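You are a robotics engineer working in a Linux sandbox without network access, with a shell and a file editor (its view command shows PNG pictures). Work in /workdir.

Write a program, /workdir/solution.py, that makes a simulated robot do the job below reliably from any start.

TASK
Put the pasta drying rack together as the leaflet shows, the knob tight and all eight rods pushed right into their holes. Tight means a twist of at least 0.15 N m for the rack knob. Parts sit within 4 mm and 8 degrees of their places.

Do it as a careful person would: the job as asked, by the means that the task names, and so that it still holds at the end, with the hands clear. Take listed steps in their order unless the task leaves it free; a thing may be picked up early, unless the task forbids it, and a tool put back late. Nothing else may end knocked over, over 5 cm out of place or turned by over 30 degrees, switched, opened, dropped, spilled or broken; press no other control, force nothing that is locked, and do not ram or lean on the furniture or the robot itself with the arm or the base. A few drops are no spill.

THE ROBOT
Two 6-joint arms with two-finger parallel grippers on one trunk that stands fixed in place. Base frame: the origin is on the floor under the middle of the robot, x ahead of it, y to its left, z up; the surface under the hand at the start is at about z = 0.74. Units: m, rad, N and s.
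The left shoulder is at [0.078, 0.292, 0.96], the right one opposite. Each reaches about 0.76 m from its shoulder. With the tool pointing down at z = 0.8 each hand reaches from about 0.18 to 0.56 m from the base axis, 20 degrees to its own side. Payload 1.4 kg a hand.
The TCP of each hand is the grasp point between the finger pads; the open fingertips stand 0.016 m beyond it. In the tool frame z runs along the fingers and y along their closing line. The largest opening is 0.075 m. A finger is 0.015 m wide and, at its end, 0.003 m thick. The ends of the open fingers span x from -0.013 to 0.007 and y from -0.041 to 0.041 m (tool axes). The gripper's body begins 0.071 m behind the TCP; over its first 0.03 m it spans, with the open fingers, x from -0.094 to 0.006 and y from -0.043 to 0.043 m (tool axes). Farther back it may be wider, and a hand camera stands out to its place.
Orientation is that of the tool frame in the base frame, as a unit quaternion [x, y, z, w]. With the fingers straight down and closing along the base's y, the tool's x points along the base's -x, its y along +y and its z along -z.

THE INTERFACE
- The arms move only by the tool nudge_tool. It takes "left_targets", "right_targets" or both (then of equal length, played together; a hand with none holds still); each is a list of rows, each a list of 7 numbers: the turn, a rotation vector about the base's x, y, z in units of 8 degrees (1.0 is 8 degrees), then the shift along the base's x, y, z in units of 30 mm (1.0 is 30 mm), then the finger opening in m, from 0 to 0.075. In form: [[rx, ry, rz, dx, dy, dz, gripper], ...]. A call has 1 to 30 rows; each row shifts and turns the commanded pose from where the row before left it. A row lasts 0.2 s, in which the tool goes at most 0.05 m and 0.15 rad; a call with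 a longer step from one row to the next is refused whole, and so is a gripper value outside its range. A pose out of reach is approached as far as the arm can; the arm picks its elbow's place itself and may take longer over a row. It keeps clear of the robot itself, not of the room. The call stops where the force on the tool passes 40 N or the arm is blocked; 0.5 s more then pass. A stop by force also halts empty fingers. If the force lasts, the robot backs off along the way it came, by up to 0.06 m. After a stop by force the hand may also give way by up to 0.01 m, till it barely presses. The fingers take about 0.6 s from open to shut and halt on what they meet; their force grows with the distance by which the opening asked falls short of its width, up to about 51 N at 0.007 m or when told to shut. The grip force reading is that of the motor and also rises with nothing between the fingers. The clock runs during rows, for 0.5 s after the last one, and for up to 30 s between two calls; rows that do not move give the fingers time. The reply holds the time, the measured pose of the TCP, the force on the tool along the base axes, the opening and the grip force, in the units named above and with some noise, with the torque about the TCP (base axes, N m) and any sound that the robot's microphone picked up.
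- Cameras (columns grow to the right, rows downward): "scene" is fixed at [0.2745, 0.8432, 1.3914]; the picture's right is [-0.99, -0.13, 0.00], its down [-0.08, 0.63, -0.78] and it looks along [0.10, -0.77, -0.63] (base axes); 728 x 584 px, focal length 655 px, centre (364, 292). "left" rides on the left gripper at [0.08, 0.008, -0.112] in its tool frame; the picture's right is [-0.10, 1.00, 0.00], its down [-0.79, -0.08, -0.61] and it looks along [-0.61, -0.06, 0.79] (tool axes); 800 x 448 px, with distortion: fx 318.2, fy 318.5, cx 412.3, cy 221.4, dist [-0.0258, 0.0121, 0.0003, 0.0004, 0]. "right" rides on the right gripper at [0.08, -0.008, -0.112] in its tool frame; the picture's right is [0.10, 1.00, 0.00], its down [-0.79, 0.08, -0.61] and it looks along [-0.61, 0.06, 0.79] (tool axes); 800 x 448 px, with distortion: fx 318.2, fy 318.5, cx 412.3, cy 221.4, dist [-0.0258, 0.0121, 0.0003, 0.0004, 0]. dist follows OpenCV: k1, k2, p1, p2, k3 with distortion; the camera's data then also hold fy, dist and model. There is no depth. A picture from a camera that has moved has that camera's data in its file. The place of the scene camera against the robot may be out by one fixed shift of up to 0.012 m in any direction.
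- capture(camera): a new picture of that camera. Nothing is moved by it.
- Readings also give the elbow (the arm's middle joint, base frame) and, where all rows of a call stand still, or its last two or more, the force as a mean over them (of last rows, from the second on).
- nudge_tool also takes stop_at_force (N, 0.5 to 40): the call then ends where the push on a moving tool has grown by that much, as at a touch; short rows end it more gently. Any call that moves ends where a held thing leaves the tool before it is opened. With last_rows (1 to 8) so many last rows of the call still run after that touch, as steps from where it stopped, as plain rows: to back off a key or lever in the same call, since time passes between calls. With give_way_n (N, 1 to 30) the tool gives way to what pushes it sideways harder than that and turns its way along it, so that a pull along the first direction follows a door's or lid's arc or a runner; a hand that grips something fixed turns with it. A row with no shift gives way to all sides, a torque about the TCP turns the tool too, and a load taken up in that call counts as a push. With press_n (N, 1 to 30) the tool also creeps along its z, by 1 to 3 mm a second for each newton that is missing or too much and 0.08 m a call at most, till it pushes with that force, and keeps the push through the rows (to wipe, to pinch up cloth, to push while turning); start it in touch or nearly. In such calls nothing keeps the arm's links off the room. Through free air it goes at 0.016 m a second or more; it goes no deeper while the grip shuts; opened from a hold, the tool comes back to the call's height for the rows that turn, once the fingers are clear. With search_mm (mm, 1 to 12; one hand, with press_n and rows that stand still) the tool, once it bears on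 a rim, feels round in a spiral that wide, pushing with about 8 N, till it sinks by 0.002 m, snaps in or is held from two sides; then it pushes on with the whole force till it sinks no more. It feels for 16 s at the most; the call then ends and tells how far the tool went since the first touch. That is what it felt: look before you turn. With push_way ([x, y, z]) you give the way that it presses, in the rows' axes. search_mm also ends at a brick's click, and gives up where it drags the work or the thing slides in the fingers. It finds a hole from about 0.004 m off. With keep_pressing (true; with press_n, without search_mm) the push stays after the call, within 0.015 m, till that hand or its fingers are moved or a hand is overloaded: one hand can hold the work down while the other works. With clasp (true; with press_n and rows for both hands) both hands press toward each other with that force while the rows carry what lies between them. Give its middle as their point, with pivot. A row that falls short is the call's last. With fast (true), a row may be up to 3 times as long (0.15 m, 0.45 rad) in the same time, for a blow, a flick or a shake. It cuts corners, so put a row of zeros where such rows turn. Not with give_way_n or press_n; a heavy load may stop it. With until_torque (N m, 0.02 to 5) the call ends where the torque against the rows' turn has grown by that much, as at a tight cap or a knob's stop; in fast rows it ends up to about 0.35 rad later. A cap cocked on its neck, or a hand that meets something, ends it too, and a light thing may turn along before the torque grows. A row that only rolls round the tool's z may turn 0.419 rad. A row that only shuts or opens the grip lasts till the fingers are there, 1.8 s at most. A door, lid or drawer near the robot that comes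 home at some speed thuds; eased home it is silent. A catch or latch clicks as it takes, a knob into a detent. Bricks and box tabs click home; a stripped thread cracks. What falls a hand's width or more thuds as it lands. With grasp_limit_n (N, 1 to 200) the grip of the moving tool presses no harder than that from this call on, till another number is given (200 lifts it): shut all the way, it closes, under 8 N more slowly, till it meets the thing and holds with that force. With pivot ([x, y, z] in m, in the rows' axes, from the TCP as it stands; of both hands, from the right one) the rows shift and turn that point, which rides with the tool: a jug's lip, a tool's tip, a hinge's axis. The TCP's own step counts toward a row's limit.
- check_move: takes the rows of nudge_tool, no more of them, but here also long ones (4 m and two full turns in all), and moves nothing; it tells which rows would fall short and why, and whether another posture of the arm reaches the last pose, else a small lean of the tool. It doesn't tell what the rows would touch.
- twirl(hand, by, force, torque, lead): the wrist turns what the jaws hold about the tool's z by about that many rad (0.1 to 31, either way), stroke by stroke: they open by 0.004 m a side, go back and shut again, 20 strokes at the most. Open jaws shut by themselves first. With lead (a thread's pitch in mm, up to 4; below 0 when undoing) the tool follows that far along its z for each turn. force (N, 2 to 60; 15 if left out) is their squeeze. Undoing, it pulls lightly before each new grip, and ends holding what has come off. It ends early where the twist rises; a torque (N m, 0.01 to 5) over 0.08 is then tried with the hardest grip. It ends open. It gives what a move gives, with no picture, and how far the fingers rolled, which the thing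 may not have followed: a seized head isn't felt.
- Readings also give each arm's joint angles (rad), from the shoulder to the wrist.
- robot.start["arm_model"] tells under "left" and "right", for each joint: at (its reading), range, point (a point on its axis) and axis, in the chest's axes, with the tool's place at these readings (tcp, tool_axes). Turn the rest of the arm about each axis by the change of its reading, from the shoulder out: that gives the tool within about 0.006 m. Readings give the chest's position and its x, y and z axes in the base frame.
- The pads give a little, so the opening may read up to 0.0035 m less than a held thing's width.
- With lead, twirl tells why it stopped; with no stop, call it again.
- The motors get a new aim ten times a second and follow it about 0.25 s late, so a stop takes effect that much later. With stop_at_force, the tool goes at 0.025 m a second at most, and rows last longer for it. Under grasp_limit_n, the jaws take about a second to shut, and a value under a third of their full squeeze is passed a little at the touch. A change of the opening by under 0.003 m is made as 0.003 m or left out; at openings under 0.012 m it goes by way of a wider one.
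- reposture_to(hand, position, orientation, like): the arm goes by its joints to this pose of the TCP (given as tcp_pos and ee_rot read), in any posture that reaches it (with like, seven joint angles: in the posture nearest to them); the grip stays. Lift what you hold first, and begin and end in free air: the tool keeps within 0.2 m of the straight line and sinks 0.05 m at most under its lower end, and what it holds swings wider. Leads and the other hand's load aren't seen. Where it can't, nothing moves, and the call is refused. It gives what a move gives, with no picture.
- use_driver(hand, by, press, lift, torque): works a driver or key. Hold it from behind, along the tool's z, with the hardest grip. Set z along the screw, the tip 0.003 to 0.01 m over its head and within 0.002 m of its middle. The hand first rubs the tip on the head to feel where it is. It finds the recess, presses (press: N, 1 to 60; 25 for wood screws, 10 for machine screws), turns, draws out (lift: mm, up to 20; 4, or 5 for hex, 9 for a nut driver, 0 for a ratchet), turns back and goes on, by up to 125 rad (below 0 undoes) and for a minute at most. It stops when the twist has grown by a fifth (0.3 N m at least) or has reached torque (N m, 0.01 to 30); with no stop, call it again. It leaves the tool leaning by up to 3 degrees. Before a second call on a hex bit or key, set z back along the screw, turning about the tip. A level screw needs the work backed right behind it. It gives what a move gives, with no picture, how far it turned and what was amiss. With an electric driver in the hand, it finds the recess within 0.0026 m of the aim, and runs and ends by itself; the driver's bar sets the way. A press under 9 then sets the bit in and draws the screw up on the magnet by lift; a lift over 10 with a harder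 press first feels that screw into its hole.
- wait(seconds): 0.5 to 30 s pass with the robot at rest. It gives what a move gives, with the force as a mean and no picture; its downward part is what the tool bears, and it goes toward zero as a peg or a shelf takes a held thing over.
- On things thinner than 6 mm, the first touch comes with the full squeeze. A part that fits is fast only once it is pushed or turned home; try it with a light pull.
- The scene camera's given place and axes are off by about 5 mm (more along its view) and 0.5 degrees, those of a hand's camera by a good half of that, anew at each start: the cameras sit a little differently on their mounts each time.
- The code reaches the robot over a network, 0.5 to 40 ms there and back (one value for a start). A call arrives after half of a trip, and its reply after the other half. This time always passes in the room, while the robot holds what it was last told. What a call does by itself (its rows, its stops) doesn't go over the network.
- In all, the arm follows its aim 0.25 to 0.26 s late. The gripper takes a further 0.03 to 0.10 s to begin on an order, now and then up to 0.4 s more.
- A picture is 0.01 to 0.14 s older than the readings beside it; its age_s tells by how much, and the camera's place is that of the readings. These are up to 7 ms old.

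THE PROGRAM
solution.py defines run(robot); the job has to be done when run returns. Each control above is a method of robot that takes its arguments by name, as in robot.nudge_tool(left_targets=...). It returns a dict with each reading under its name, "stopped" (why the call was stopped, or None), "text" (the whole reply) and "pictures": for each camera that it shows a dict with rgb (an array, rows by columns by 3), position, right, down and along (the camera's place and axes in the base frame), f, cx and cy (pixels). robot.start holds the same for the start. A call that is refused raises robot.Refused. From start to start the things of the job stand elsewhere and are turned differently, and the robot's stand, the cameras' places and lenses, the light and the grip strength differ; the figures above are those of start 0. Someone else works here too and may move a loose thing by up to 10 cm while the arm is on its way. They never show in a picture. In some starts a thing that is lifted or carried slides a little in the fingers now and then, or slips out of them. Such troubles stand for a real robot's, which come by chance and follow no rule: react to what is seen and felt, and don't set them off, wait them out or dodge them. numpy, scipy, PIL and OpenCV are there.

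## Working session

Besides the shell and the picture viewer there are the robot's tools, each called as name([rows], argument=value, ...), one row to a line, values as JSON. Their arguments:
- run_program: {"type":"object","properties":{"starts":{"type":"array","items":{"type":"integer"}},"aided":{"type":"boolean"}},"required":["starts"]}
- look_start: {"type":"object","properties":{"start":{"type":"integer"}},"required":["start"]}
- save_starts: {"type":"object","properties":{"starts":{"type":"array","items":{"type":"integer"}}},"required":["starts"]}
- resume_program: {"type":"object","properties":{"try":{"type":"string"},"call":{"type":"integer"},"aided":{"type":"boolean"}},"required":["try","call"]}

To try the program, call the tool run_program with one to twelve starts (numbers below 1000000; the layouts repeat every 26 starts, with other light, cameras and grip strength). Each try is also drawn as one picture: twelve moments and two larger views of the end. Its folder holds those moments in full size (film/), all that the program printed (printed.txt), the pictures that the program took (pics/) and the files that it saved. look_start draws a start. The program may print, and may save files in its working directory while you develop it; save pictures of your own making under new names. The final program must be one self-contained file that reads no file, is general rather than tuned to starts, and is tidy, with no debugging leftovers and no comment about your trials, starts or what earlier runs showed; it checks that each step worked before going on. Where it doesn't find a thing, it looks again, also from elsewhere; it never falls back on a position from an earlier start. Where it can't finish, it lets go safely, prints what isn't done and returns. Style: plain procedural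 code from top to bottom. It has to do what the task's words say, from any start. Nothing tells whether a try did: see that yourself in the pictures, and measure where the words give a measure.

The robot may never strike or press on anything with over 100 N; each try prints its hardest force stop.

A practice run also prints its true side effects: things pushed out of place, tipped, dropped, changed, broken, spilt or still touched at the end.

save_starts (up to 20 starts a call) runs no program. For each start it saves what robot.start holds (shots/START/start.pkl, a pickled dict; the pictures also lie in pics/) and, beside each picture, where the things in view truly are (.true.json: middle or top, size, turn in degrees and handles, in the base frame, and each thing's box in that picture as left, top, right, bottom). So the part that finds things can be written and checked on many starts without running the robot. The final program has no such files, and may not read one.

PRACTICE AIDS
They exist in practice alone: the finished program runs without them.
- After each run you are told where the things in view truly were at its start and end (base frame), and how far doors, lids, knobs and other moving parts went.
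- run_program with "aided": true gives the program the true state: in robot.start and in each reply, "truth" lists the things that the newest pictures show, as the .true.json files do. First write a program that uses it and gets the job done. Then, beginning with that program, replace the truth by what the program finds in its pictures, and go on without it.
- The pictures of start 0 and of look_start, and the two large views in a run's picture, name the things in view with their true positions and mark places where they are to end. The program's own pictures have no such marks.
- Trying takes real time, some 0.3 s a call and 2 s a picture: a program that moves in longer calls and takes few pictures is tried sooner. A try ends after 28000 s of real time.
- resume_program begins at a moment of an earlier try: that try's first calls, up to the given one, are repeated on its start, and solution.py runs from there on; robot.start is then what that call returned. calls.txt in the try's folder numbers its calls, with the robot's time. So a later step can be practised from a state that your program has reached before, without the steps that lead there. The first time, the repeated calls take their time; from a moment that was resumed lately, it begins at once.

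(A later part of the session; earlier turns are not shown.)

```bash
cd /workdir/src; cat vision.py; cat finding.py
```

```text
# ---------------------------------------------------------------- pictures

def project(pic, X):
    """Pixels of points given in the camera's frame."""
    k1, k2, p1, p2, k3 = pic.get("dist", np.zeros(5))
    z = np.maximum(X[..., 2], 0.01)
    x, y = X[..., 0] / z, X[..., 1] / z
    r2 = np.minimum(x * x + y * y, 4.0)
    k = 1 + r2 * (k1 + r2 * (k2 + r2 * k3))
    return np.stack([pic["cx"] + pic["f"] * (x * k + 2 * p1 * x * y + p2 * (r2 + 2 * x * x)),
                     pic["cy"] + pic.get("fy", pic["f"]) * (y * k + p1 * (r2 + 2 * y * y) + 2 * p2 * x * y)], -1)


def stated_pose(pic):
    u, _, v = np.linalg.svd(np.array([pic["right"], pic["down"], pic["along"]]).T)
    return pose(pic["position"], u @ v)


def in_frame(pic, P, uv, border=5):
    h, w = pic["rgb"].shape[:2]
    return (P[..., 2] > 0.03) & (uv[..., 0] > border) & (uv[..., 0] < w - 1 - border) & (uv[..., 1] > border) & (uv[..., 1] < h - 1 - border)


def lookup(image, uv):
    return cv2.remap(image, uv.astype(np.float32), None, cv2.INTER_LINEAR, borderMode=cv2.BORDER_REPLICATE)


def ramp(x, zero, one):
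    return np.clip((x - zero) / (one - zero), 0, 1)


def tints(rgb):
    """Per pixel: red against blue, green against both, and lightness, all as logarithms."""
    L = np.log(cv2.GaussianBlur(rgb.astype(np.float32), (0, 0), 0.8) + 4)
    return np.dstack([L[..., 0] - L[..., 2], L[..., 1] - (L[..., 0] + L[..., 2]) / 2, L.mean(2)])


def colour_maps(tint):
    """How much each pixel looks like each material, from its tint relative to the table's."""
    u, v, light = tint[..., 0], tint[..., 1], tint[..., 2]
    warm = ramp(u, 0.25, 0.45) * ramp(v, -0.22, -0.12) * ramp(v, 0.3, 0.2)
    maps = {"red": ramp(v, -0.15, -0.3) * ramp(u, 0.4, 0.6),
            "green": ramp(v, 0.18, 0.35) * ramp(u, 0.5, 0.3),
            "wood": warm * ramp(v, -0.01, 0.035) * ramp(light, -1.1, -0.6),
            "brown": warm * ramp(v, 0.06, 0.02) * ramp(light, 0.2, -0.2),
            "white": ramp(u, 0.04, 0.12) * ramp(u, 0.48, 0.38) * ramp(np.abs(v), 0.12, 0.06) * ramp(light, -0.5, -0.2),
            "table": ramp(np.abs(u), 0.14, 0.07) * ramp(np.abs(v), 0.1, 0.05) * ramp(np.abs(light), 0.9, 0.6)}
    return {name: m.astype(np.float32) for name, m in maps.items()}


def outline(shape, eye):
    """The edge samples that face an eye in the shape's frame: point, tangent, way out, and whether on the silhouette."""
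    E = shape["edges"]
    sight = eye - E[:, :3]
    sight /= np.linalg.norm(sight, axis=1, keepdims=True)
    facing = np.column_stack([(sight * E[:, 6:9]).sum(1), (sight * E[:, 9:12]).sum(1)])
    keep = facing.max(1) > 0.12
    X, tangent, out, rim = E[keep, :3], E[keep, 3:6], (E[:, 6:9] + E[:, 9:12])[keep], facing[keep].min(1) < 0.06
    r, z, nr, nz = shape["lathe"].T
    c = (r + nz / nr * (z - eye[2])) / (np.hypot(eye[0], eye[1]) + 1e-9)
    ok = np.abs(c) < 0.95
    for s in (-1, 1) if ok.any() else ():
        a = np.arctan2(eye[1], eye[0]) + s * np.arccos(c[ok])
        P = np.column_stack([r[ok] * np.cos(a), r[ok] * np.sin(a), z[ok]])
        normal = np.column_stack([nr[ok] * np.cos(a), nr[ok] * np.sin(a), nz[ok]])
        along = np.cross(normal, eye - P)
        X, out, rim = np.vstack([X, P]), np.vstack([out, normal]), np.concatenate([rim, np.ones(len(P), bool)])
        tangent = np.vstack([tangent, along / np.linalg.norm(along, axis=1, keepdims=True)])
    return X, tangent, out, rim


def behind_solids(P, solids, grow):
    """Which points are hidden by convex bodies, all in the camera's frame."""
    slope = solids[:, :, :3] @ P.T
    t = (grow - solids[:, :, 3:]) / np.where(np.abs(slope) < 1e-9, 1e-9, slope)
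    enter = np.where(slope <= -1e-9, t, 0).max(1)
    leave = np.where(slope > -1e-9, t, 1).min(1)
    return (np.maximum(enter, 0) < np.minimum(leave, 1)).any(0)


def behind_balls(P, balls):
    reach = np.linalg.norm(P, axis=1) + 1e-9
    along = balls[:, :3] @ P.T / reach
    aside = (balls[:, :3] ** 2).sum(1)[:, None] - along ** 2
    return ((aside < balls[:, 3:] ** 2) & (along > 0.01) & (along < reach)).any(0)


def edge_samples(pic, shape, T, solids, balls):
    """The visible edge samples of a shape whose pose in the camera's frame is T."""
    X, tangent, out, rim = outline(shape, inv(T)[:3, 3])
    P = apply(T, X)
    uv = project(pic, P)
    along = project(pic, P + 1e-3 * tangent @ T[:3, :3].T) - uv
    size = np.linalg.norm(along, axis=1) + 1e-9
    keep = in_frame(pic, P, uv) & (size * P[:, 2] > 2e-4 * pic["f"])
    keep[keep] = ~behind_solids(P[keep], shape["solids"] @ inv(T), -2e-4)
    keep[keep] = ~(behind_solids(P[keep], solids, 0.001) | behind_balls(P[keep], balls))
    normal = np.column_stack([along[:, 1], -along[:, 0]]) / size[:, None]
    outward = ((project(pic, P + 1e-3 * out @ T[:3, :3].T) - uv) * normal).sum(1)
    normal[outward < 0] *= -1
    return {"X": X[keep], "uv": uv[keep], "normal": normal[keep], "rim": rim[keep], "weight": np.minimum(1, 0.7 * size[keep])}


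def find_edges(pic, colour, S, reach):
    """Adds to each sample the four likeliest edges along its normal: their offsets and merits."""
    count = len(S["uv"])
    k = np.arange(-reach - 4, reach + 4.1, 0.5)
    along = np.column_stack([-S["normal"][:, 1], S["normal"][:, 0]])
    at = S["uv"][:, None, None] + k[:, None] * S["normal"][:, None, None] + np.arange(-2, 3)[:, None, None] * along[:, None, None]
    at = at.reshape(count * 5, len(k), 2).astype(np.float32)
    profile = cv2.remap(pic["smooth"], at, None, cv2.INTER_CUBIC, borderMode=cv2.BORDER_REPLICATE).reshape(count, 5, -1, 3).mean(1)
    likeness = lookup(pic["maps"][colour], at).reshape(count, 5, -1).mean(1)
    slope = np.pad(np.linalg.norm(profile[:, 2:] - profile[:, :-2], axis=2), ((0, 0), (1, 1)))
    mid, before, after = slope[:, 8:-8], slope[:, 7:-9], slope[:, 9:-7]
    inside, outside = np.maximum(likeness[:, 3:-13], likeness[:, 5:-11]), likeness[:, 14:-2]
    as_rim = (0.05 + 0.95 * inside) * (1 - 0.5 * outside)
    as_crease = 0.05 + 0.55 * np.minimum(1, 2 * np.minimum(inside, outside) + 0.5 * np.maximum(inside, outside))
    merit = ((mid > before) & (mid >= after)) * mid ** 2 / (mid ** 2 + 25) * np.where(S["rim"][:, None], as_rim, as_crease)
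    offset = k[8:-8] + 0.25 * (after - before) / np.maximum(2 * mid - before - after, 1e-6) + 0.15 * S["rim"][:, None]
    best = np.argsort(-merit, 1)[:, :4]
    S["offset"], S["merit"] = np.take_along_axis(offset, best, 1), np.take_along_axis(merit, best, 1)


def edge_rows(pic, S, T):
    """How far each sample lies along its normal under the pose T, and how that changes with a twist of the shape."""
    P = apply(T, S["X"])
    uv = project(pic, P)
    g = np.column_stack([((project(pic, P + 1e-5 * T[:3, i]) - uv) * S["normal"]).sum(1) for i in range(3)]) / 1e-5
    return ((uv - S["uv"]) * S["normal"]).sum(1), np.hstack([g, np.cross(S["X"], g)])


def match_edges(S, now, spread):
    """For each sample, the way to its edge and the trust in that."""
    gap = S["offset"] - now[:, None]
    w = S["merit"] * np.exp(-0.5 * (gap / np.reshape(spread, (-1, 1))) ** 2)
    total = w.sum(1)
    return (w * gap).sum(1) / np.maximum(total, 1e-9), np.minimum(total, 1) * total / (total + 0.05)


# ---------------------------------------------------------------- finding things on the table

CELL = 0.002
FIELD_X, FIELD_Y = np.arange(0.16, 0.92, CELL), np.arange(-0.68, 0.68, CELL)
ON_TABLE = np.array([1, 1, 0, 0, 0, 1])
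ROD_ON_REST, ROD_ROW = 0.019, (-0.0635, -0.0212, 0.0212, 0.0635)


def lying(name):
    """The ways in which a part lies about: height of its middle, its turn, half length and width, and yaw symmetry."""
    if name in (LOWER, UPPER):
        return [(0.014, np.eye(3), 0.118, 0.02, np.pi)]
    if name == POST:
        return [(0.013, ry(np.pi / 2), 0.128, 0.012, 2 * np.pi)]
    if name in (RED, GREEN):
        return [(0.012, np.eye(3), HUB_HALF, HUB_HALF, np.pi / 2)]
    if name == SPACER:
        return [(0.017, np.eye(3), 0.015, 0.015, np.pi / 2)]
    if name == KNOB:
        return [(0.016, np.eye(3), 0.015, 0.015, 0.0)]
    return [(ROD_ON_REST, ry(np.pi / 2), ROD_HALF, 0.005, np.pi)]


def top_view(pic, colour, height):
    """A colour map laid on a level plane; rows run along the base's x, columns along its y."""
    x, y = np.meshgrid(FIELD_X, FIELD_Y, indexing="ij")
    P = apply(inv(camera_state(pic)[0]), np.dstack([x, y, np.full_like(x, TABLE + height)]))
    uv = project(pic, P)
    return lookup(pic["maps"][colour], uv) * in_frame(pic, P, uv, 1).astype(np.float32)


def likely_places(pic, name, way, count, row=(0.0,)):
    """The places (x, y, yaw) where a patch of the part's colour and size lies, or a row of such patches side by side."""
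    height, _, length, width, period = way
    image = top_view(pic, SHAPES[name]["colour"], height)
    if name in (SPACER, KNOB):
        surround = 0.7 * image + 0.5 * (1 - top_view(pic, "table", height))
    else:
        surround = image
    cells = int((np.hypot(length, max(row)) + 0.035) / CELL)
    x, y = CELL * np.mgrid[-cells:cells + 1, -cells:cells + 1]
    yaws = np.arange(0, min(period, np.pi) - 0.01, min(0.26, 0.8 * width / length + 0.02)) if period else [0.0]
    scores = []
    for yaw in yaws:
        across = np.min([np.abs(y * np.cos(yaw) - x * np.sin(yaw) - offset) for offset in row], 0)
        beyond = np.maximum(np.abs(x * np.cos(yaw) + y * np.sin(yaw)) - length, across - width)
        inner, outer = (beyond < 0).astype(np.float32), ((beyond > 0.6 * width) & (beyond < 0.6 * width + 0.012)).astype(np.float32)
        scores.append(cv2.filter2D(image, -1, inner / inner.sum()) - cv2.filter2D(surround, -1, outer / outer.sum()))
    best, turn_index = np.max(scores, 0), np.argmax(scores, 0)
    x, y = np.meshgrid(FIELD_X, FIELD_Y, indexing="ij")
    places = []
    while len(places) < count and best.max() > 0.2:
        i, j = np.unravel_index(best.argmax(), best.shape)
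        yaw, dx, dy = yaws[turn_index[i, j]], x - FIELD_X[i], y - FIELD_Y[j]
        places.append((FIELD_X[i], FIELD_Y[j], yaw))
        best[(np.abs(dx * np.cos(yaw) + dy * np.sin(yaw)) < length + 0.02) & (np.abs(dy * np.cos(yaw) - dx * np.sin(yaw)) < width + 0.012)] = 0
    return places


def overlaps(name, T):
    """The known parts in whose room a part at T would lie."""
    balls = SHAPES[name]["balls"]
    centres = apply(T, balls[:, :3])
    return [other for other in THINGS if other in SHAPES and other != name
            and (box_distance(centres, part_boxes(other)) < 0.3 * balls[:, 3]).mean() > 0.15]


def try_place(pic, name, T, doubt):
    """Fits one part from a guess, the camera taken as it is believed; returns the agreement and the fitted pose."""
    P, before = WORLD["P"], THINGS.get(name)
    WORLD["P"] = np.zeros((SIZE, SIZE))
    put(name, T, doubt)
    score = fit_picture(pic, [name])[0].get(name, 0.0)
    T = where(name)
    S = view_of(pic, [name]).get(name)
    whole = outline(SHAPES[name], apply(inv(T), camera_state(pic)[0][:3, 3]))[0]
    WORLD["P"] = P
    del THINGS[name]
    if before:
        THINGS[name] = before
    return (score * min(1.0, len(S["X"]) / len(whole) / 0.55) if S else 0.0), T


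def try_lying(pic, name, way, x, y, yaw):
    """Fits a part that lies in the given way near a place; returns the agreement and the pose."""
    T = pose([x, y, TABLE + way[0]], rz(yaw) @ way[1])
    if overlaps(name, T):
        return 0.0, T
    score, T = try_place(pic, name, T, [0.006, 0.006, 0.001, 0.005, 0.005, 0.04 + 0.002 / way[2]])
    return score, pose([T[0, 3], T[1, 3], TABLE + way[0]], rz(yaw_of(T[:3, :3] @ way[1].T)) @ way[1])


def enter(name, T):
    put(name, T, [0.012, 0.012, 0.0005 if name in RODS else 1e-4, 0.001, 0.001, 0.0 if name == KNOB else 0.06])


def search(pic, names, need=0.72):
    """Looks in one picture for parts whose places are not known, and enters those that it finds."""
    tries = []
    for name in names:
        for way in lying(name):
            for x, y, yaw in likely_places(pic, name, way, 10 if name in RODS else 4):
                for extra in {POST: (0, np.pi), SPACER: (0, np.pi / 6, np.pi / 3)}.get(name, (0,)):
                    tries.append((*try_lying(pic, name, way, x, y, yaw + extra), name))
    for score, T, name in sorted(tries, key=lambda t: -t[0]):
        if score >= need and name not in THINGS and not overlaps(name, T):
            enter(name, T)
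            WORLD["scores"][name] = score


def search_rests(pic):
    """Looks for rests with their four rods, and enters those that it finds."""
    way = lying(RODS[0])[0]
    found = []
    for x, y, yaw in likely_places(pic, RODS[0], way, 4, ROD_ROW):
        rest = pose([x, y, TABLE + 0.008], rz(yaw))
        if all(np.linalg.norm(T[:2, 3] - [x, y]) > 0.12 for T in WORLD["rests"]):
            fits = [try_lying(pic, RODS[0], way, *apply(rest, [0, offset, 0])[:2], yaw) for offset in ROD_ROW]
            good = [(T, offset) for (score, T), offset in zip(fits, ROD_ROW) if score > 0.7]
            if len(good) == 4:
                R = rz(yaw + np.mean([wrap(np.arctan2(T[1, 2], T[0, 2]) - yaw, np.pi) for T, _ in good]))
                middle = np.mean([T[:3, 3] - offset * R[:, 1] for T, offset in good], 0)
                found.append((sum(score for score, _ in fits), pose([*middle[:2], TABLE], R)))
    for _, rest in sorted(found, key=lambda f: -f[0]):
        if len(WORLD["rests"]) < 2 and all(np.linalg.norm(T[:2, 3] - rest[:2, 3]) > 0.12 for T in WORLD["rests"]):
            for rod, offset in zip(RODS[4 * len(WORLD["rests"]):], ROD_ROW):
                enter(rod, rest @ pose([0, offset, way[0]], way[1]))
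            WORLD["rests"].append(rest)


def yaw_of(R):
    return np.arctan2(R[1, 0] - R[0, 1], R[0, 0] + R[1, 1])


def find_leaflet(pic):
    """The leaflet's card as a box: the leaning rectangle that best covers a patch of paper colour."""
    C = inv(camera_state(pic)[0])
    inner = [(0, y, z) for y in np.linspace(-0.205, 0.205, 9) for z in np.linspace(0.012, 0.29, 6)]
    outer = [(0, y, -0.015) for y in np.linspace(-0.2, 0.2, 15)] + [(0, y, z) for y in (-0.235, 0.235) for z in np.linspace(0.01, 0.15, 4)]
    places = np.array([(x, y, TABLE) for x in np.arange(0.5, 1.0, 0.01) for y in np.arange(-0.35, 0.35, 0.01)])
    best = (0.45, None)
    for yaw in np.radians(np.arange(-36, 37, 3)):
        R = rz(yaw) @ ry(np.pi / 6)
        P = apply(C, places[:, None] + np.array(inner + outer) @ R.T)
        uv = project(pic, P)
        seen = in_frame(pic, P, uv, 1)
        paper, table = lookup(pic["maps"]["white"], uv), lookup(pic["maps"]["table"], uv)
        score = np.where(seen, paper - table, 0.3)[:, :len(inner)].mean(1) * np.where(seen, table, 0.3)[:, len(inner):].mean(1)
        if score.max() > best[0]:
            best = (score.max(), pose(places[score.argmax()] + R @ [0.05, 0, 0.15], R))
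    return best


def part_boxes(name):
    T = where(name)
    return [(T @ pose(box[:3]), box[3:]) for box in SHAPES[name]["boxes"]]


def box_distance(points, boxes):
    """The signed distance from each point to the nearest of the boxes."""
    nearest = np.full(np.shape(points)[:-1], 1.0)
    for T, half in boxes:
        beyond = np.abs((points - T[:3, 3]) @ T[:3, :3]) - half
        nearest = np.minimum(nearest, np.linalg.norm(np.maximum(beyond, 0), axis=-1) + np.minimum(beyond.max(-1), 0))
    return nearest
```

```bash
cd /workdir/src; cat belief.py
```

```text
# ---------------------------------------------------------------- what is known: one Kalman filter for arms, cameras and parts

STIFFNESS = np.array([80.0, 80.0, 80.0, 10.0, 10.0, 10.0])
OFFSET, FLEX, PLAY, BACKLASH, SLACK, TRIM, STAND, MOUNT = (slice(0, 6), slice(6, 12), slice(12, 18), slice(18, 24),
                                                           slice(24, 30), slice(30, 33), slice(33, 39), slice(39, 45))
SLACK_SIZE = np.array([0.8, 0.5, 0.5, 1.1, 1.1, 1.1]) * 1e-3
ARM_ERRORS = 1e-3 * np.concatenate([np.zeros(6), [0, 0.8, 0.5, 7, 7, 0], [0, 0, 0, 1, 2, 0], [-2.5, -0.4, -0.1, -0.1, -0.6, -0.5], np.zeros(21)])
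ARM_DOUBT = 1e-3 * np.concatenate([[15, 15, 15, 55, 50, 50], [0.5, 0.7, 1, 5, 6, 3], [0, 0, 0, 1.5, 1.5, 1], [1.2, 0.4, 0.3, 0.5, 0.5, 0.5],
                                   1e3 * SLACK_SIZE, [5, 5, 5], [2.5, 2.5, 2.5, 12, 12, 5], [2.5, 2.5, 4.5, 6, 6, 6]])
NAMES = ["scene"] + list(SHAPES)
SLOT = {hand: slice(45 * i, 45 * i + 45) for i, hand in enumerate(SIDE)}
SLOT.update({name: slice(90 + 6 * i, 96 + 6 * i) for i, name in enumerate(NAMES)})
SIZE = 90 + 6 * len(NAMES)

ARMS = {}
THINGS = {}
WORLD = {}


def moved(T, twist):
    return T @ pose(twist[:3], turn(twist[3:]))


def skew(v):
    return np.array([[0, -v[2], v[1]], [v[2], 0, -v[0]], [-v[1], v[0], 0]])


def adjoint(T):
    A = np.zeros((6, 6))
    A[:3, :3] = A[3:, 3:] = T[:3, :3]
    A[:3, 3:] = skew(T[:3, 3]) @ T[:3, :3]
    return A


def arm_doubt(hand):
    """The covariance of an arm's error figures; its trim about cancels what the others do to the fingertips over the table."""
    T = pose([0.38, 0.2 * SIDE[hand], 0.85], tool_axes(-0.3 * SIDE[hand], 0))
    A = np.eye(45)
    A[TRIM, OFFSET] = -jacobian(hand, solve_arm(hand, T)[0])[:3]
    A[TRIM, STAND][:, 3:] = skew(T[:3, 3] - arm_base(hand))
    return A @ np.diag(ARM_DOUBT ** 2) @ A.T


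def error_terms(hand, q):
    """The matrix that turns an arm's error figures into the difference between true and read joint angles.

    The trim is a fixed shift of the TCP that the joints make up, which takes much of them where the elbow is nearly straight."""
    points, axes, T = chain(hand, q)
    centres = np.array([points[1], points[1:3].mean(0), points[2:4].mean(0), 0.3 * points[3] + 0.7 * points[4],
                        points[4] + 0.03 * T[:3, 2], points[4] + 0.09 * T[:3, 2]])
    weights = np.triu(np.tile(9.81 * np.array([0, 1.24, 0.85, 0.46, 0.35, 0.55]), (6, 1)))
    torque = cross(weights @ centres - weights.sum(1)[:, None] * points, axes)[:, 2] + ARMS[hand]["load"]
    J = np.vstack([cross(axes, T[:3, 3] - points).T, axes.T])
    terms = [np.diag(d) for d in (np.ones(6), torque - [0, 9, 4.2, 0, 0, 0], np.tanh(torque / 0.06), ARMS[hand]["way"], np.ones(6))]
    return np.hstack(terms + [np.linalg.solve(J.T @ J + 1e-4 * np.eye(6), J[:3].T)])


def true_joints(hand, q=None):
    q = ARMS[hand]["q"] if q is None else q
    return q + error_terms(hand, q) @ ARMS[hand]["errors"][:33]


def readings_for(hand, rows):
    """The joint readings for each row of true joint angles."""
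    found, gap = [], np.zeros(6)
    for true in rows:
        q = true - gap
        for _ in range(25):
            miss = true - true_joints(hand, q)
            q = np.maximum(q + miss, [-9, -9, STRAIGHT + 0.25, -9, -9, -9])
            if np.abs(miss).max() < 2e-4:
                break
        gap = true - q
        found.append(q)
    return np.array(found)


def stand_pose(hand):
    return moved(pose(arm_base(hand)), ARMS[hand]["errors"][STAND]) @ pose(-arm_base(hand))


def tool_state(hand):
    """The true pose of the tool, and its twist in the base frame for each figure of the filter."""
    q, stand = ARMS[hand]["q"], stand_pose(hand)
    terms = error_terms(hand, q)
    points, axes, T = chain(hand, q + terms @ ARMS[hand]["errors"][:33])
    J = np.zeros((6, SIZE))
    J[:, SLOT[hand]][:, :33] = adjoint(stand) @ np.vstack([cross(points, axes).T, axes.T]) @ terms
    J[:, SLOT[hand]][:, STAND] = adjoint(pose(arm_base(hand)))
    return stand @ T, J


def tool_pose(hand):
    return stand_pose(hand) @ forward(hand, true_joints(hand))


def joints_for(hand, T):
    """The true joint angles for a pose of the tool, and the room left to the limits of these and of their readings."""
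    true, room = solve_arm(hand, inv(stand_pose(hand)) @ T)
    if room < 0:
        return true, room
    inward = max(0.0, -ARMS[hand]["errors"][TRIM] @ rz(-SIDE[hand] * true[0])[:, 0]) / 0.129
    read_bend = max(0.3, 1.24 * np.sqrt(inward))
    spare = true[2] - STRAIGHT - read_bend - inward / read_bend
    room = min((true - LOW).min(), (HIGH - true).min())
    if room < 0.35 and spare > -0.04:
        q = 2 * true - true_joints(hand, true)
        room = min(room, (q - LOW).min(), (HIGH - q).min())
    return true, min(room, 0.04 + min(spare, 0.25 * spare))


def state(name):
    """The pose of a hand or a thing, and its twist in the base frame for each figure of the filter."""
    if name in SIDE:
        return tool_state(name)
    thing = THINGS[name]
    T, J = state(thing["parent"]) if thing["parent"] else (np.eye(4), np.zeros((6, SIZE)))
    T = T @ thing["T"]
    J[:, SLOT[name]] += adjoint(T)
    return T, J


def where(name):
    if name in SIDE:
        return tool_pose(name)
    parent = THINGS[name]["parent"]
    return where(parent) @ THINGS[name]["T"] if parent else THINGS[name]["T"].copy()


def mount_pose(hand):
    return moved(ARMS[hand]["mount"], ARMS[hand]["errors"][MOUNT])


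def camera_state(pic):
    if pic["camera"] == "scene":
        return state("scene")
    hand = pic["camera"]
    T, J = tool_state(hand)
    T = T @ mount_pose(hand)
    J[:, SLOT[hand]][:, MOUNT] += adjoint(T)
    return T, J


def carrier(name):
    """The hand that carries a thing, or None."""
    while name and name not in SIDE:
        name = THINGS[name]["parent"]
    return name


def loosen(name, doubt, frame=None):
    """Adds doubt about a thing's pose: three shifts and three turns in a frame, or about its middle along the base's axes."""
    T = where(name)
    A = adjoint(inv(T) @ (pose(T[:3, 3]) if frame is None else frame))
    WORLD["P"][SLOT[name], SLOT[name]] += A @ np.diag(np.square(doubt)) @ A.T


def put(name, T, doubt, parent=None):
    """Starts afresh on a thing, at the pose T in its parent's frame."""
    THINGS[name] = {"T": T.copy(), "parent": parent}
    WORLD["P"][SLOT[name], :] = WORLD["P"][:, SLOT[name]] = 0
    loosen(name, doubt)


def hand_over(name, parent):
    """From now on the thing moves with another parent; what is known about it is kept."""
    T, J = state(name)
    base, K = state(parent) if parent else (np.eye(4), 0)
    A, P = adjoint(inv(T)) @ (J - K), WORLD["P"]
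    rows = A @ P
    P[SLOT[name], :], P[:, SLOT[name]] = rows, rows.T
    P[SLOT[name], SLOT[name]] = rows @ A.T
    THINGS[name] = {"T": inv(base) @ T, "parent": parent}


def snapshot():
    return {hand: ARMS[hand]["errors"] for hand in SIDE}, {name: thing["T"] for name, thing in THINGS.items()}


def restore(saved, change=np.zeros(SIZE)):
    for hand, errors in saved[0].items():
        ARMS[hand]["errors"] = errors + change[SLOT[hand]]
    for name, T in saved[1].items():
        THINGS[name]["T"] = moved(T, change[SLOT[name]])


def note_joints(hand, q):
    """Takes in new joint readings; the part of the arm's error that follows no rule fades as the joints move."""
    arm, P = ARMS[hand], WORLD["P"]
    step = q - arm["q"]
    arm["way"] = np.clip(arm["way"] + step / 0.003, -1, 1)
    arm["q"] = q
    keep = np.exp(-np.abs(step).sum() / 1.2)
    index = np.arange(SIZE)[SLOT[hand]][SLACK]
    arm["errors"] = arm["errors"].copy()
    arm["errors"][SLACK] *= keep
    P[index, :] *= keep
    P[:, index] *= keep
    P[index, index] += (1 - keep ** 2) * SLACK_SIZE ** 2


def develop(pic, camera):
    """Adds the smoothed picture and its colour maps; colours are judged against the table's, as this camera sees it."""
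    pic = dict(pic, camera=camera)
    tint = tints(pic["rgb"])
    C = camera_state(pic)[0]
    grid = np.array([(x, y, TABLE) for x in np.arange(0.38, 0.64, 0.01) for y in np.arange(-0.5, 0.5, 0.01)])
    P = apply(inv(C), grid)
    uv = project(pic, P)
    seen = in_frame(pic, P, uv)
    solids, balls = screens(pic, C, [])
    seen[seen] = ~(behind_solids(P[seen], solids, 0.004) | behind_balls(P[seen], balls))
    if seen.sum() > 150:
        values = lookup(tint, uv[seen][None])[0]
        values = values[values[:, 0] < np.percentile(values[:, 0], 30) + 0.05]
        WORLD["table tint"].setdefault(camera, []).append(np.median(values, 0))
    known = WORLD["table tint"].get(camera, [np.array([-0.2, 0.0, 4.5])])
    pic["smooth"] = cv2.GaussianBlur(pic["rgb"].astype(np.float32), (0, 0), 0.6)
    pic["maps"] = colour_maps(tint - np.median(known, 0))
    return pic


def screens(pic, C, names):
    """The convex bodies and balls, in the camera's frame, that can hide things: the robot and the named parts."""
    solids, balls = [TRUNK_SOLID[None] @ C], []
    for hand in SIDE:
        solids.append(gripper_solids(round(ARMS[hand]["width"], 3)) @ inv(tool_pose(hand)) @ C)
        if hand != pic["camera"]:
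            centres, radii = arm_balls(hand, [true_joints(hand)], 0.0)
            balls.append(np.column_stack([apply(inv(C), centres[0]), radii])[FINGER_BALLS:])
    solids += [SHAPES[name]["solids"] @ inv(where(name)) @ C for name in names]
    return np.vstack(solids), np.vstack(balls)


def view_of(pic, names):
    """The visible edge samples of the named things, as they are believed to lie."""
    C = camera_state(pic)[0]
    solids, balls = screens(pic, C, [])
    poses = {name: inv(C) @ where(name) for name in THINGS if name in SHAPES}
    bodies = {name: SHAPES[name]["solids"] @ inv(T) for name, T in poses.items()}
    found = {}
    for name in names:
        sight = unit(poses[name][:3, 3])
        near = [bodies[n] for n, T in poses.items() if n != name and np.linalg.norm(np.cross(T[:3, 3], sight)) < 0.28]
        S = edge_samples(pic, SHAPES[name], poses[name], np.vstack([solids] + near), balls)
        if S["weight"].sum() > 5:
            found[name] = S
    return found


def relative_state(pic, names):
    """The things' poses in the camera's frame, and their own twists for each figure of the filter."""
    C, K = camera_state(pic)
    states = [state(name) for name in names]
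    return [inv(C) @ T for T, _ in states], np.vstack([adjoint(inv(T)) @ (J - K) for T, J in states])


def picture_doubt(pic, name, T):
    """What one picture cannot tell of a thing's pose T in the camera's frame, however many edges it shows."""
    sight = T[:3, 3] @ T[:3, :3] * (0.03 if carrier(name) == pic["camera"] else 0.012 if name == KNOB else 0.004)
    return block_diag(np.eye(3) * (7e-4 * max(T[2, 3], 0.15)) ** 2 + np.outer(sight, sight), np.eye(3) * 0.002 ** 2)


def fit_picture(pic, names):
    """Bends the belief until the named things' edges lie on the picture's.

    Returns how well each thing agrees (0 to 1) and the covariance that would follow."""
    saved, P = snapshot(), WORLD["P"]
    change, shrink = np.zeros(SIZE), 1.0
    names = list(view_of(pic, names))
    if not names:
        return {}, P
    count = len(names)
    poses, A = relative_state(pic, names)
    floor = block_diag(*[picture_doubt(pic, name, T) for name, T in zip(names, poses)])
    first = A @ P @ A.T
    own = np.zeros(6 * count)
    for _ in range(9):
        views = view_of(pic, names)
        poses, A = relative_state(pic, names)
        prior = A @ P @ A.T + floor
        start = A @ change + own
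        twist = own.copy()
        widest = 0.0
        for i, name in enumerate(names):
            if name in views:
                S, k = views[name], slice(6 * i, 6 * i + 6)
                J = edge_rows(pic, S, poses[i])[1]
                S["spread"] = np.clip(shrink * np.minimum(1.5 * np.sqrt(np.abs(((J @ first[k, k]) * J).sum(1))) + 1, 24), 0.8, None)
                widest = max(widest, S["spread"].max())
                find_edges(pic, SHAPES[name]["colour"], S, int(2 * S["spread"].max() + 2))
        for _ in range(3):
            H, pull = np.zeros((6 * count, 6 * count)), np.zeros(6 * count)
            for i, name in enumerate(names):
                if name in views:
                    S, k = views[name], slice(6 * i, 6 * i + 6)
                    now, S["J"] = edge_rows(pic, S, moved(poses[i], twist[k]))
                    gap, S["trust"] = match_edges(S, now, S["spread"])
                    w = S["trust"] * S["weight"] / S["spread"] ** 2 * np.where(S["rim"], 1, np.minimum(1, 2 / S["spread"]))
                    H[k, k], pull[k] = S["J"].T @ (S["J"] * w[:, None]), S["J"].T @ (w * gap)
            gain = np.linalg.inv(np.eye(6 * count) + H @ prior)
            force = gain @ (pull + H @ (start + twist - own))
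            twist = prior @ force - start + own
        change, own = P @ A.T @ force, floor @ force
        restore(saved, change)
        if widest < 0.81:
            break
        shrink *= 0.6
    AP = A @ P
    after = P - AP.T @ gain @ H @ AP
    return {name: agreement(S) for name, S in views.items()}, (after + after.T) / 2


def agreement(S):
    """The share of a thing's edges that were found, with an eye on the direction in which the fewest were."""
    found = np.minimum(1, S["trust"] / np.where(S["rim"], 0.45, 0.3))
    weight = S["weight"] * np.where(S["rim"], 1, 0.5)
    n = S["normal"]
    spare = 1.5 * np.eye(2)
    least = eigh(n.T @ (n * (weight * found)[:, None]) + 0.7 * spare, n.T @ (n * weight[:, None]) + spare, eigvals_only=True)[0]
    return float(np.sqrt(max(least, 0) * (weight @ found) / weight.sum()))


def measure(pic, names, need=0.62):
    """Updates the belief from the things that the picture agrees with, and returns each one's agreement."""
    saved, scores = snapshot(), {}
    while names:
        now, P = fit_picture(pic, names)
        scores.update(now)
        names = [name for name in now if now[name] >= need]
        if len(names) == len(now):
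            WORLD["P"] = P
            break
        restore(saved)
    return scores


def take_in(A, miss, doubt):
    """Updates the belief from a plain measurement: A times the filter's figures lies off by miss."""
    P = WORLD["P"]
    gain = np.linalg.solve(A @ P @ A.T + np.diag(np.square(doubt)), A @ P).T
    restore(snapshot(), gain @ miss)
    P = P - gain @ A @ P
    WORLD["P"] = (P + P.T) / 2


def aim_camera(pic, names):
    """Turns a hand camera's believed pose until the named parts lie on patches of their colours."""
    C, J = camera_state(pic)
    A = adjoint(inv(C)) @ J
    spread, centre = A @ WORLD["P"] @ A.T, np.zeros(6)
    solids, balls = screens(pic, C, [])
    points = {}
    for name in names:
        P = apply(inv(C) @ where(name), SHAPES[name]["balls"][:, :3])
        P = P[in_frame(pic, P, project(pic, P), -30) & ~behind_solids(P, solids, 0.004) & ~behind_balls(P, balls)]
        if len(P):
            points[name] = P
    if len(points) < 2:
        return
    inverse, chance = np.linalg.inv(spread), np.random.default_rng(0)
    for blur, count in ((5, 4000), (3, 1500), (2, 1000), (1.5, 1000)):
        twists = chance.multivariate_normal(centre, spread, count)
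        turns = Rotation.from_rotvec(twists[:, 3:]).as_matrix()
        soft = {colour: cv2.GaussianBlur(pic["maps"][colour], (0, 0), blur) for colour in {SHAPES[n]["colour"] for n in points}}
        merit = -0.03 * ((twists @ inverse) * twists).sum(1)
        for name, P in points.items():
            P = (P - twists[:, None, :3]) @ turns
            uv = project(pic, P)
            merit += np.where(in_frame(pic, P, uv, 0), lookup(soft[SHAPES[name]["colour"]], uv), 0.3).mean(1)
        best = twists[np.argsort(-merit)[:30]]
        centre, spread = best[:8].mean(0), np.cov(best.T) + 0.05 * spread
    take_in(A[3:], centre[3:] + np.cross(unit(np.vstack(list(points.values())).mean(0)), centre[:3]) / 0.5, [0.012, 0.012, 0.03])


def doubt_between(name, other, point):
    """The covariance, in the base's axes, of where a point and the turn of one thing lie against another."""
    J = state(name)[1] - (state(other)[1] if other else 0)
    A = adjoint(pose(-np.asarray(point))) @ J
    return A @ WORLD["P"] @ A.T


# ---------------------------------------------------------------- the robot's body

TRUNK_BOXES = [(pose([0.05, 0, 0.83]), np.array([0.125, 0.44, 0.032])), (pose([-0.03, 0, 1.3]), np.array([0.04, 0.04, 0.5])),
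               (pose([0.06, 0.3, 0.92]), np.array([0.05, 0.055, 0.08])), (pose([0.06, -0.3, 0.92]), np.array([0.05, 0.055, 0.08]))]
TRUNK_SOLID = solid([(x, y, z) for x in (-0.075, 0.18) for y in (-0.445, 0.445) for z in (0.79, 0.862)])
FINGER = np.array([(-0.002, 0.002, 0.013, 0.003), (0.003, 0.002, 0.012, 0.003), (0.002, 0.003, 0.003, 0.004), (-0.01, 0.003, 0.002, 0.004),
                   (0.001, 0.005, -0.012, 0.006), (-0.018, 0.005, -0.012, 0.006), (-0.002, 0.009, -0.032, 0.01), (-0.028, 0.009, -0.032, 0.01),
                   (-0.007, 0.015, -0.057, 0.015), (-0.033, 0.015, -0.057, 0.015), (-0.058, 0.015, -0.06, 0.015)])
FINGER_BALLS = 2 * len(FINGER)
PALM = np.array([(x, y, -0.085, 0.019) for x in (-0.011, -0.044, -0.077) for y in (-0.027, 0, 0.027)]
                + [(-0.044, 0, -0.125, 0.036), (-0.044, 0, -0.166, 0.038), (0.0, 0, -0.125, 0.011), (0.02, 0, -0.122, 0.011),
                   (0.04, 0, -0.12, 0.011), (0.06, 0, -0.118, 0.011), (0.082, 0, -0.115, 0.023)])


def arm_balls(hand, Q, width, extra=np.zeros((0, 4))):
    """Balls that cover the arm, and extra ones in the tool frame, for each row of joint angles: centres and radii."""
    fingers = [FINGER * [1, s, 1, 1] + [0, s * width / 2, 0, 0] for s in (-1, 1)]
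    local = np.vstack(fingers + [PALM, extra])
    centres = []
    for q in Q:
        points, axes, T = chain(hand, q)
        bulge = SIDE[hand] * axes[4]
        links = [points[4] + 0.055 * bulge, (points[3] + points[4]) / 2 + 0.04 * bulge, points[3]]
        links += [points[2] + (points[3] - points[2]) * f for f in (0.8, 0.6, 0.4, 0.2, 0)]
        links += [points[1] + (points[2] - points[1]) * f for f in (0.8, 0.6, 0.4)]
        centres.append(np.vstack([apply(T, local[:, :3]), links]))
    radii = np.concatenate([local[:, 3], [0.038, 0.036, 0.042, 0.04, 0.042, 0.045, 0.055, 0.055, 0.048, 0.04, 0.038]])
    return apply(stand_pose(hand), centres), radii
```

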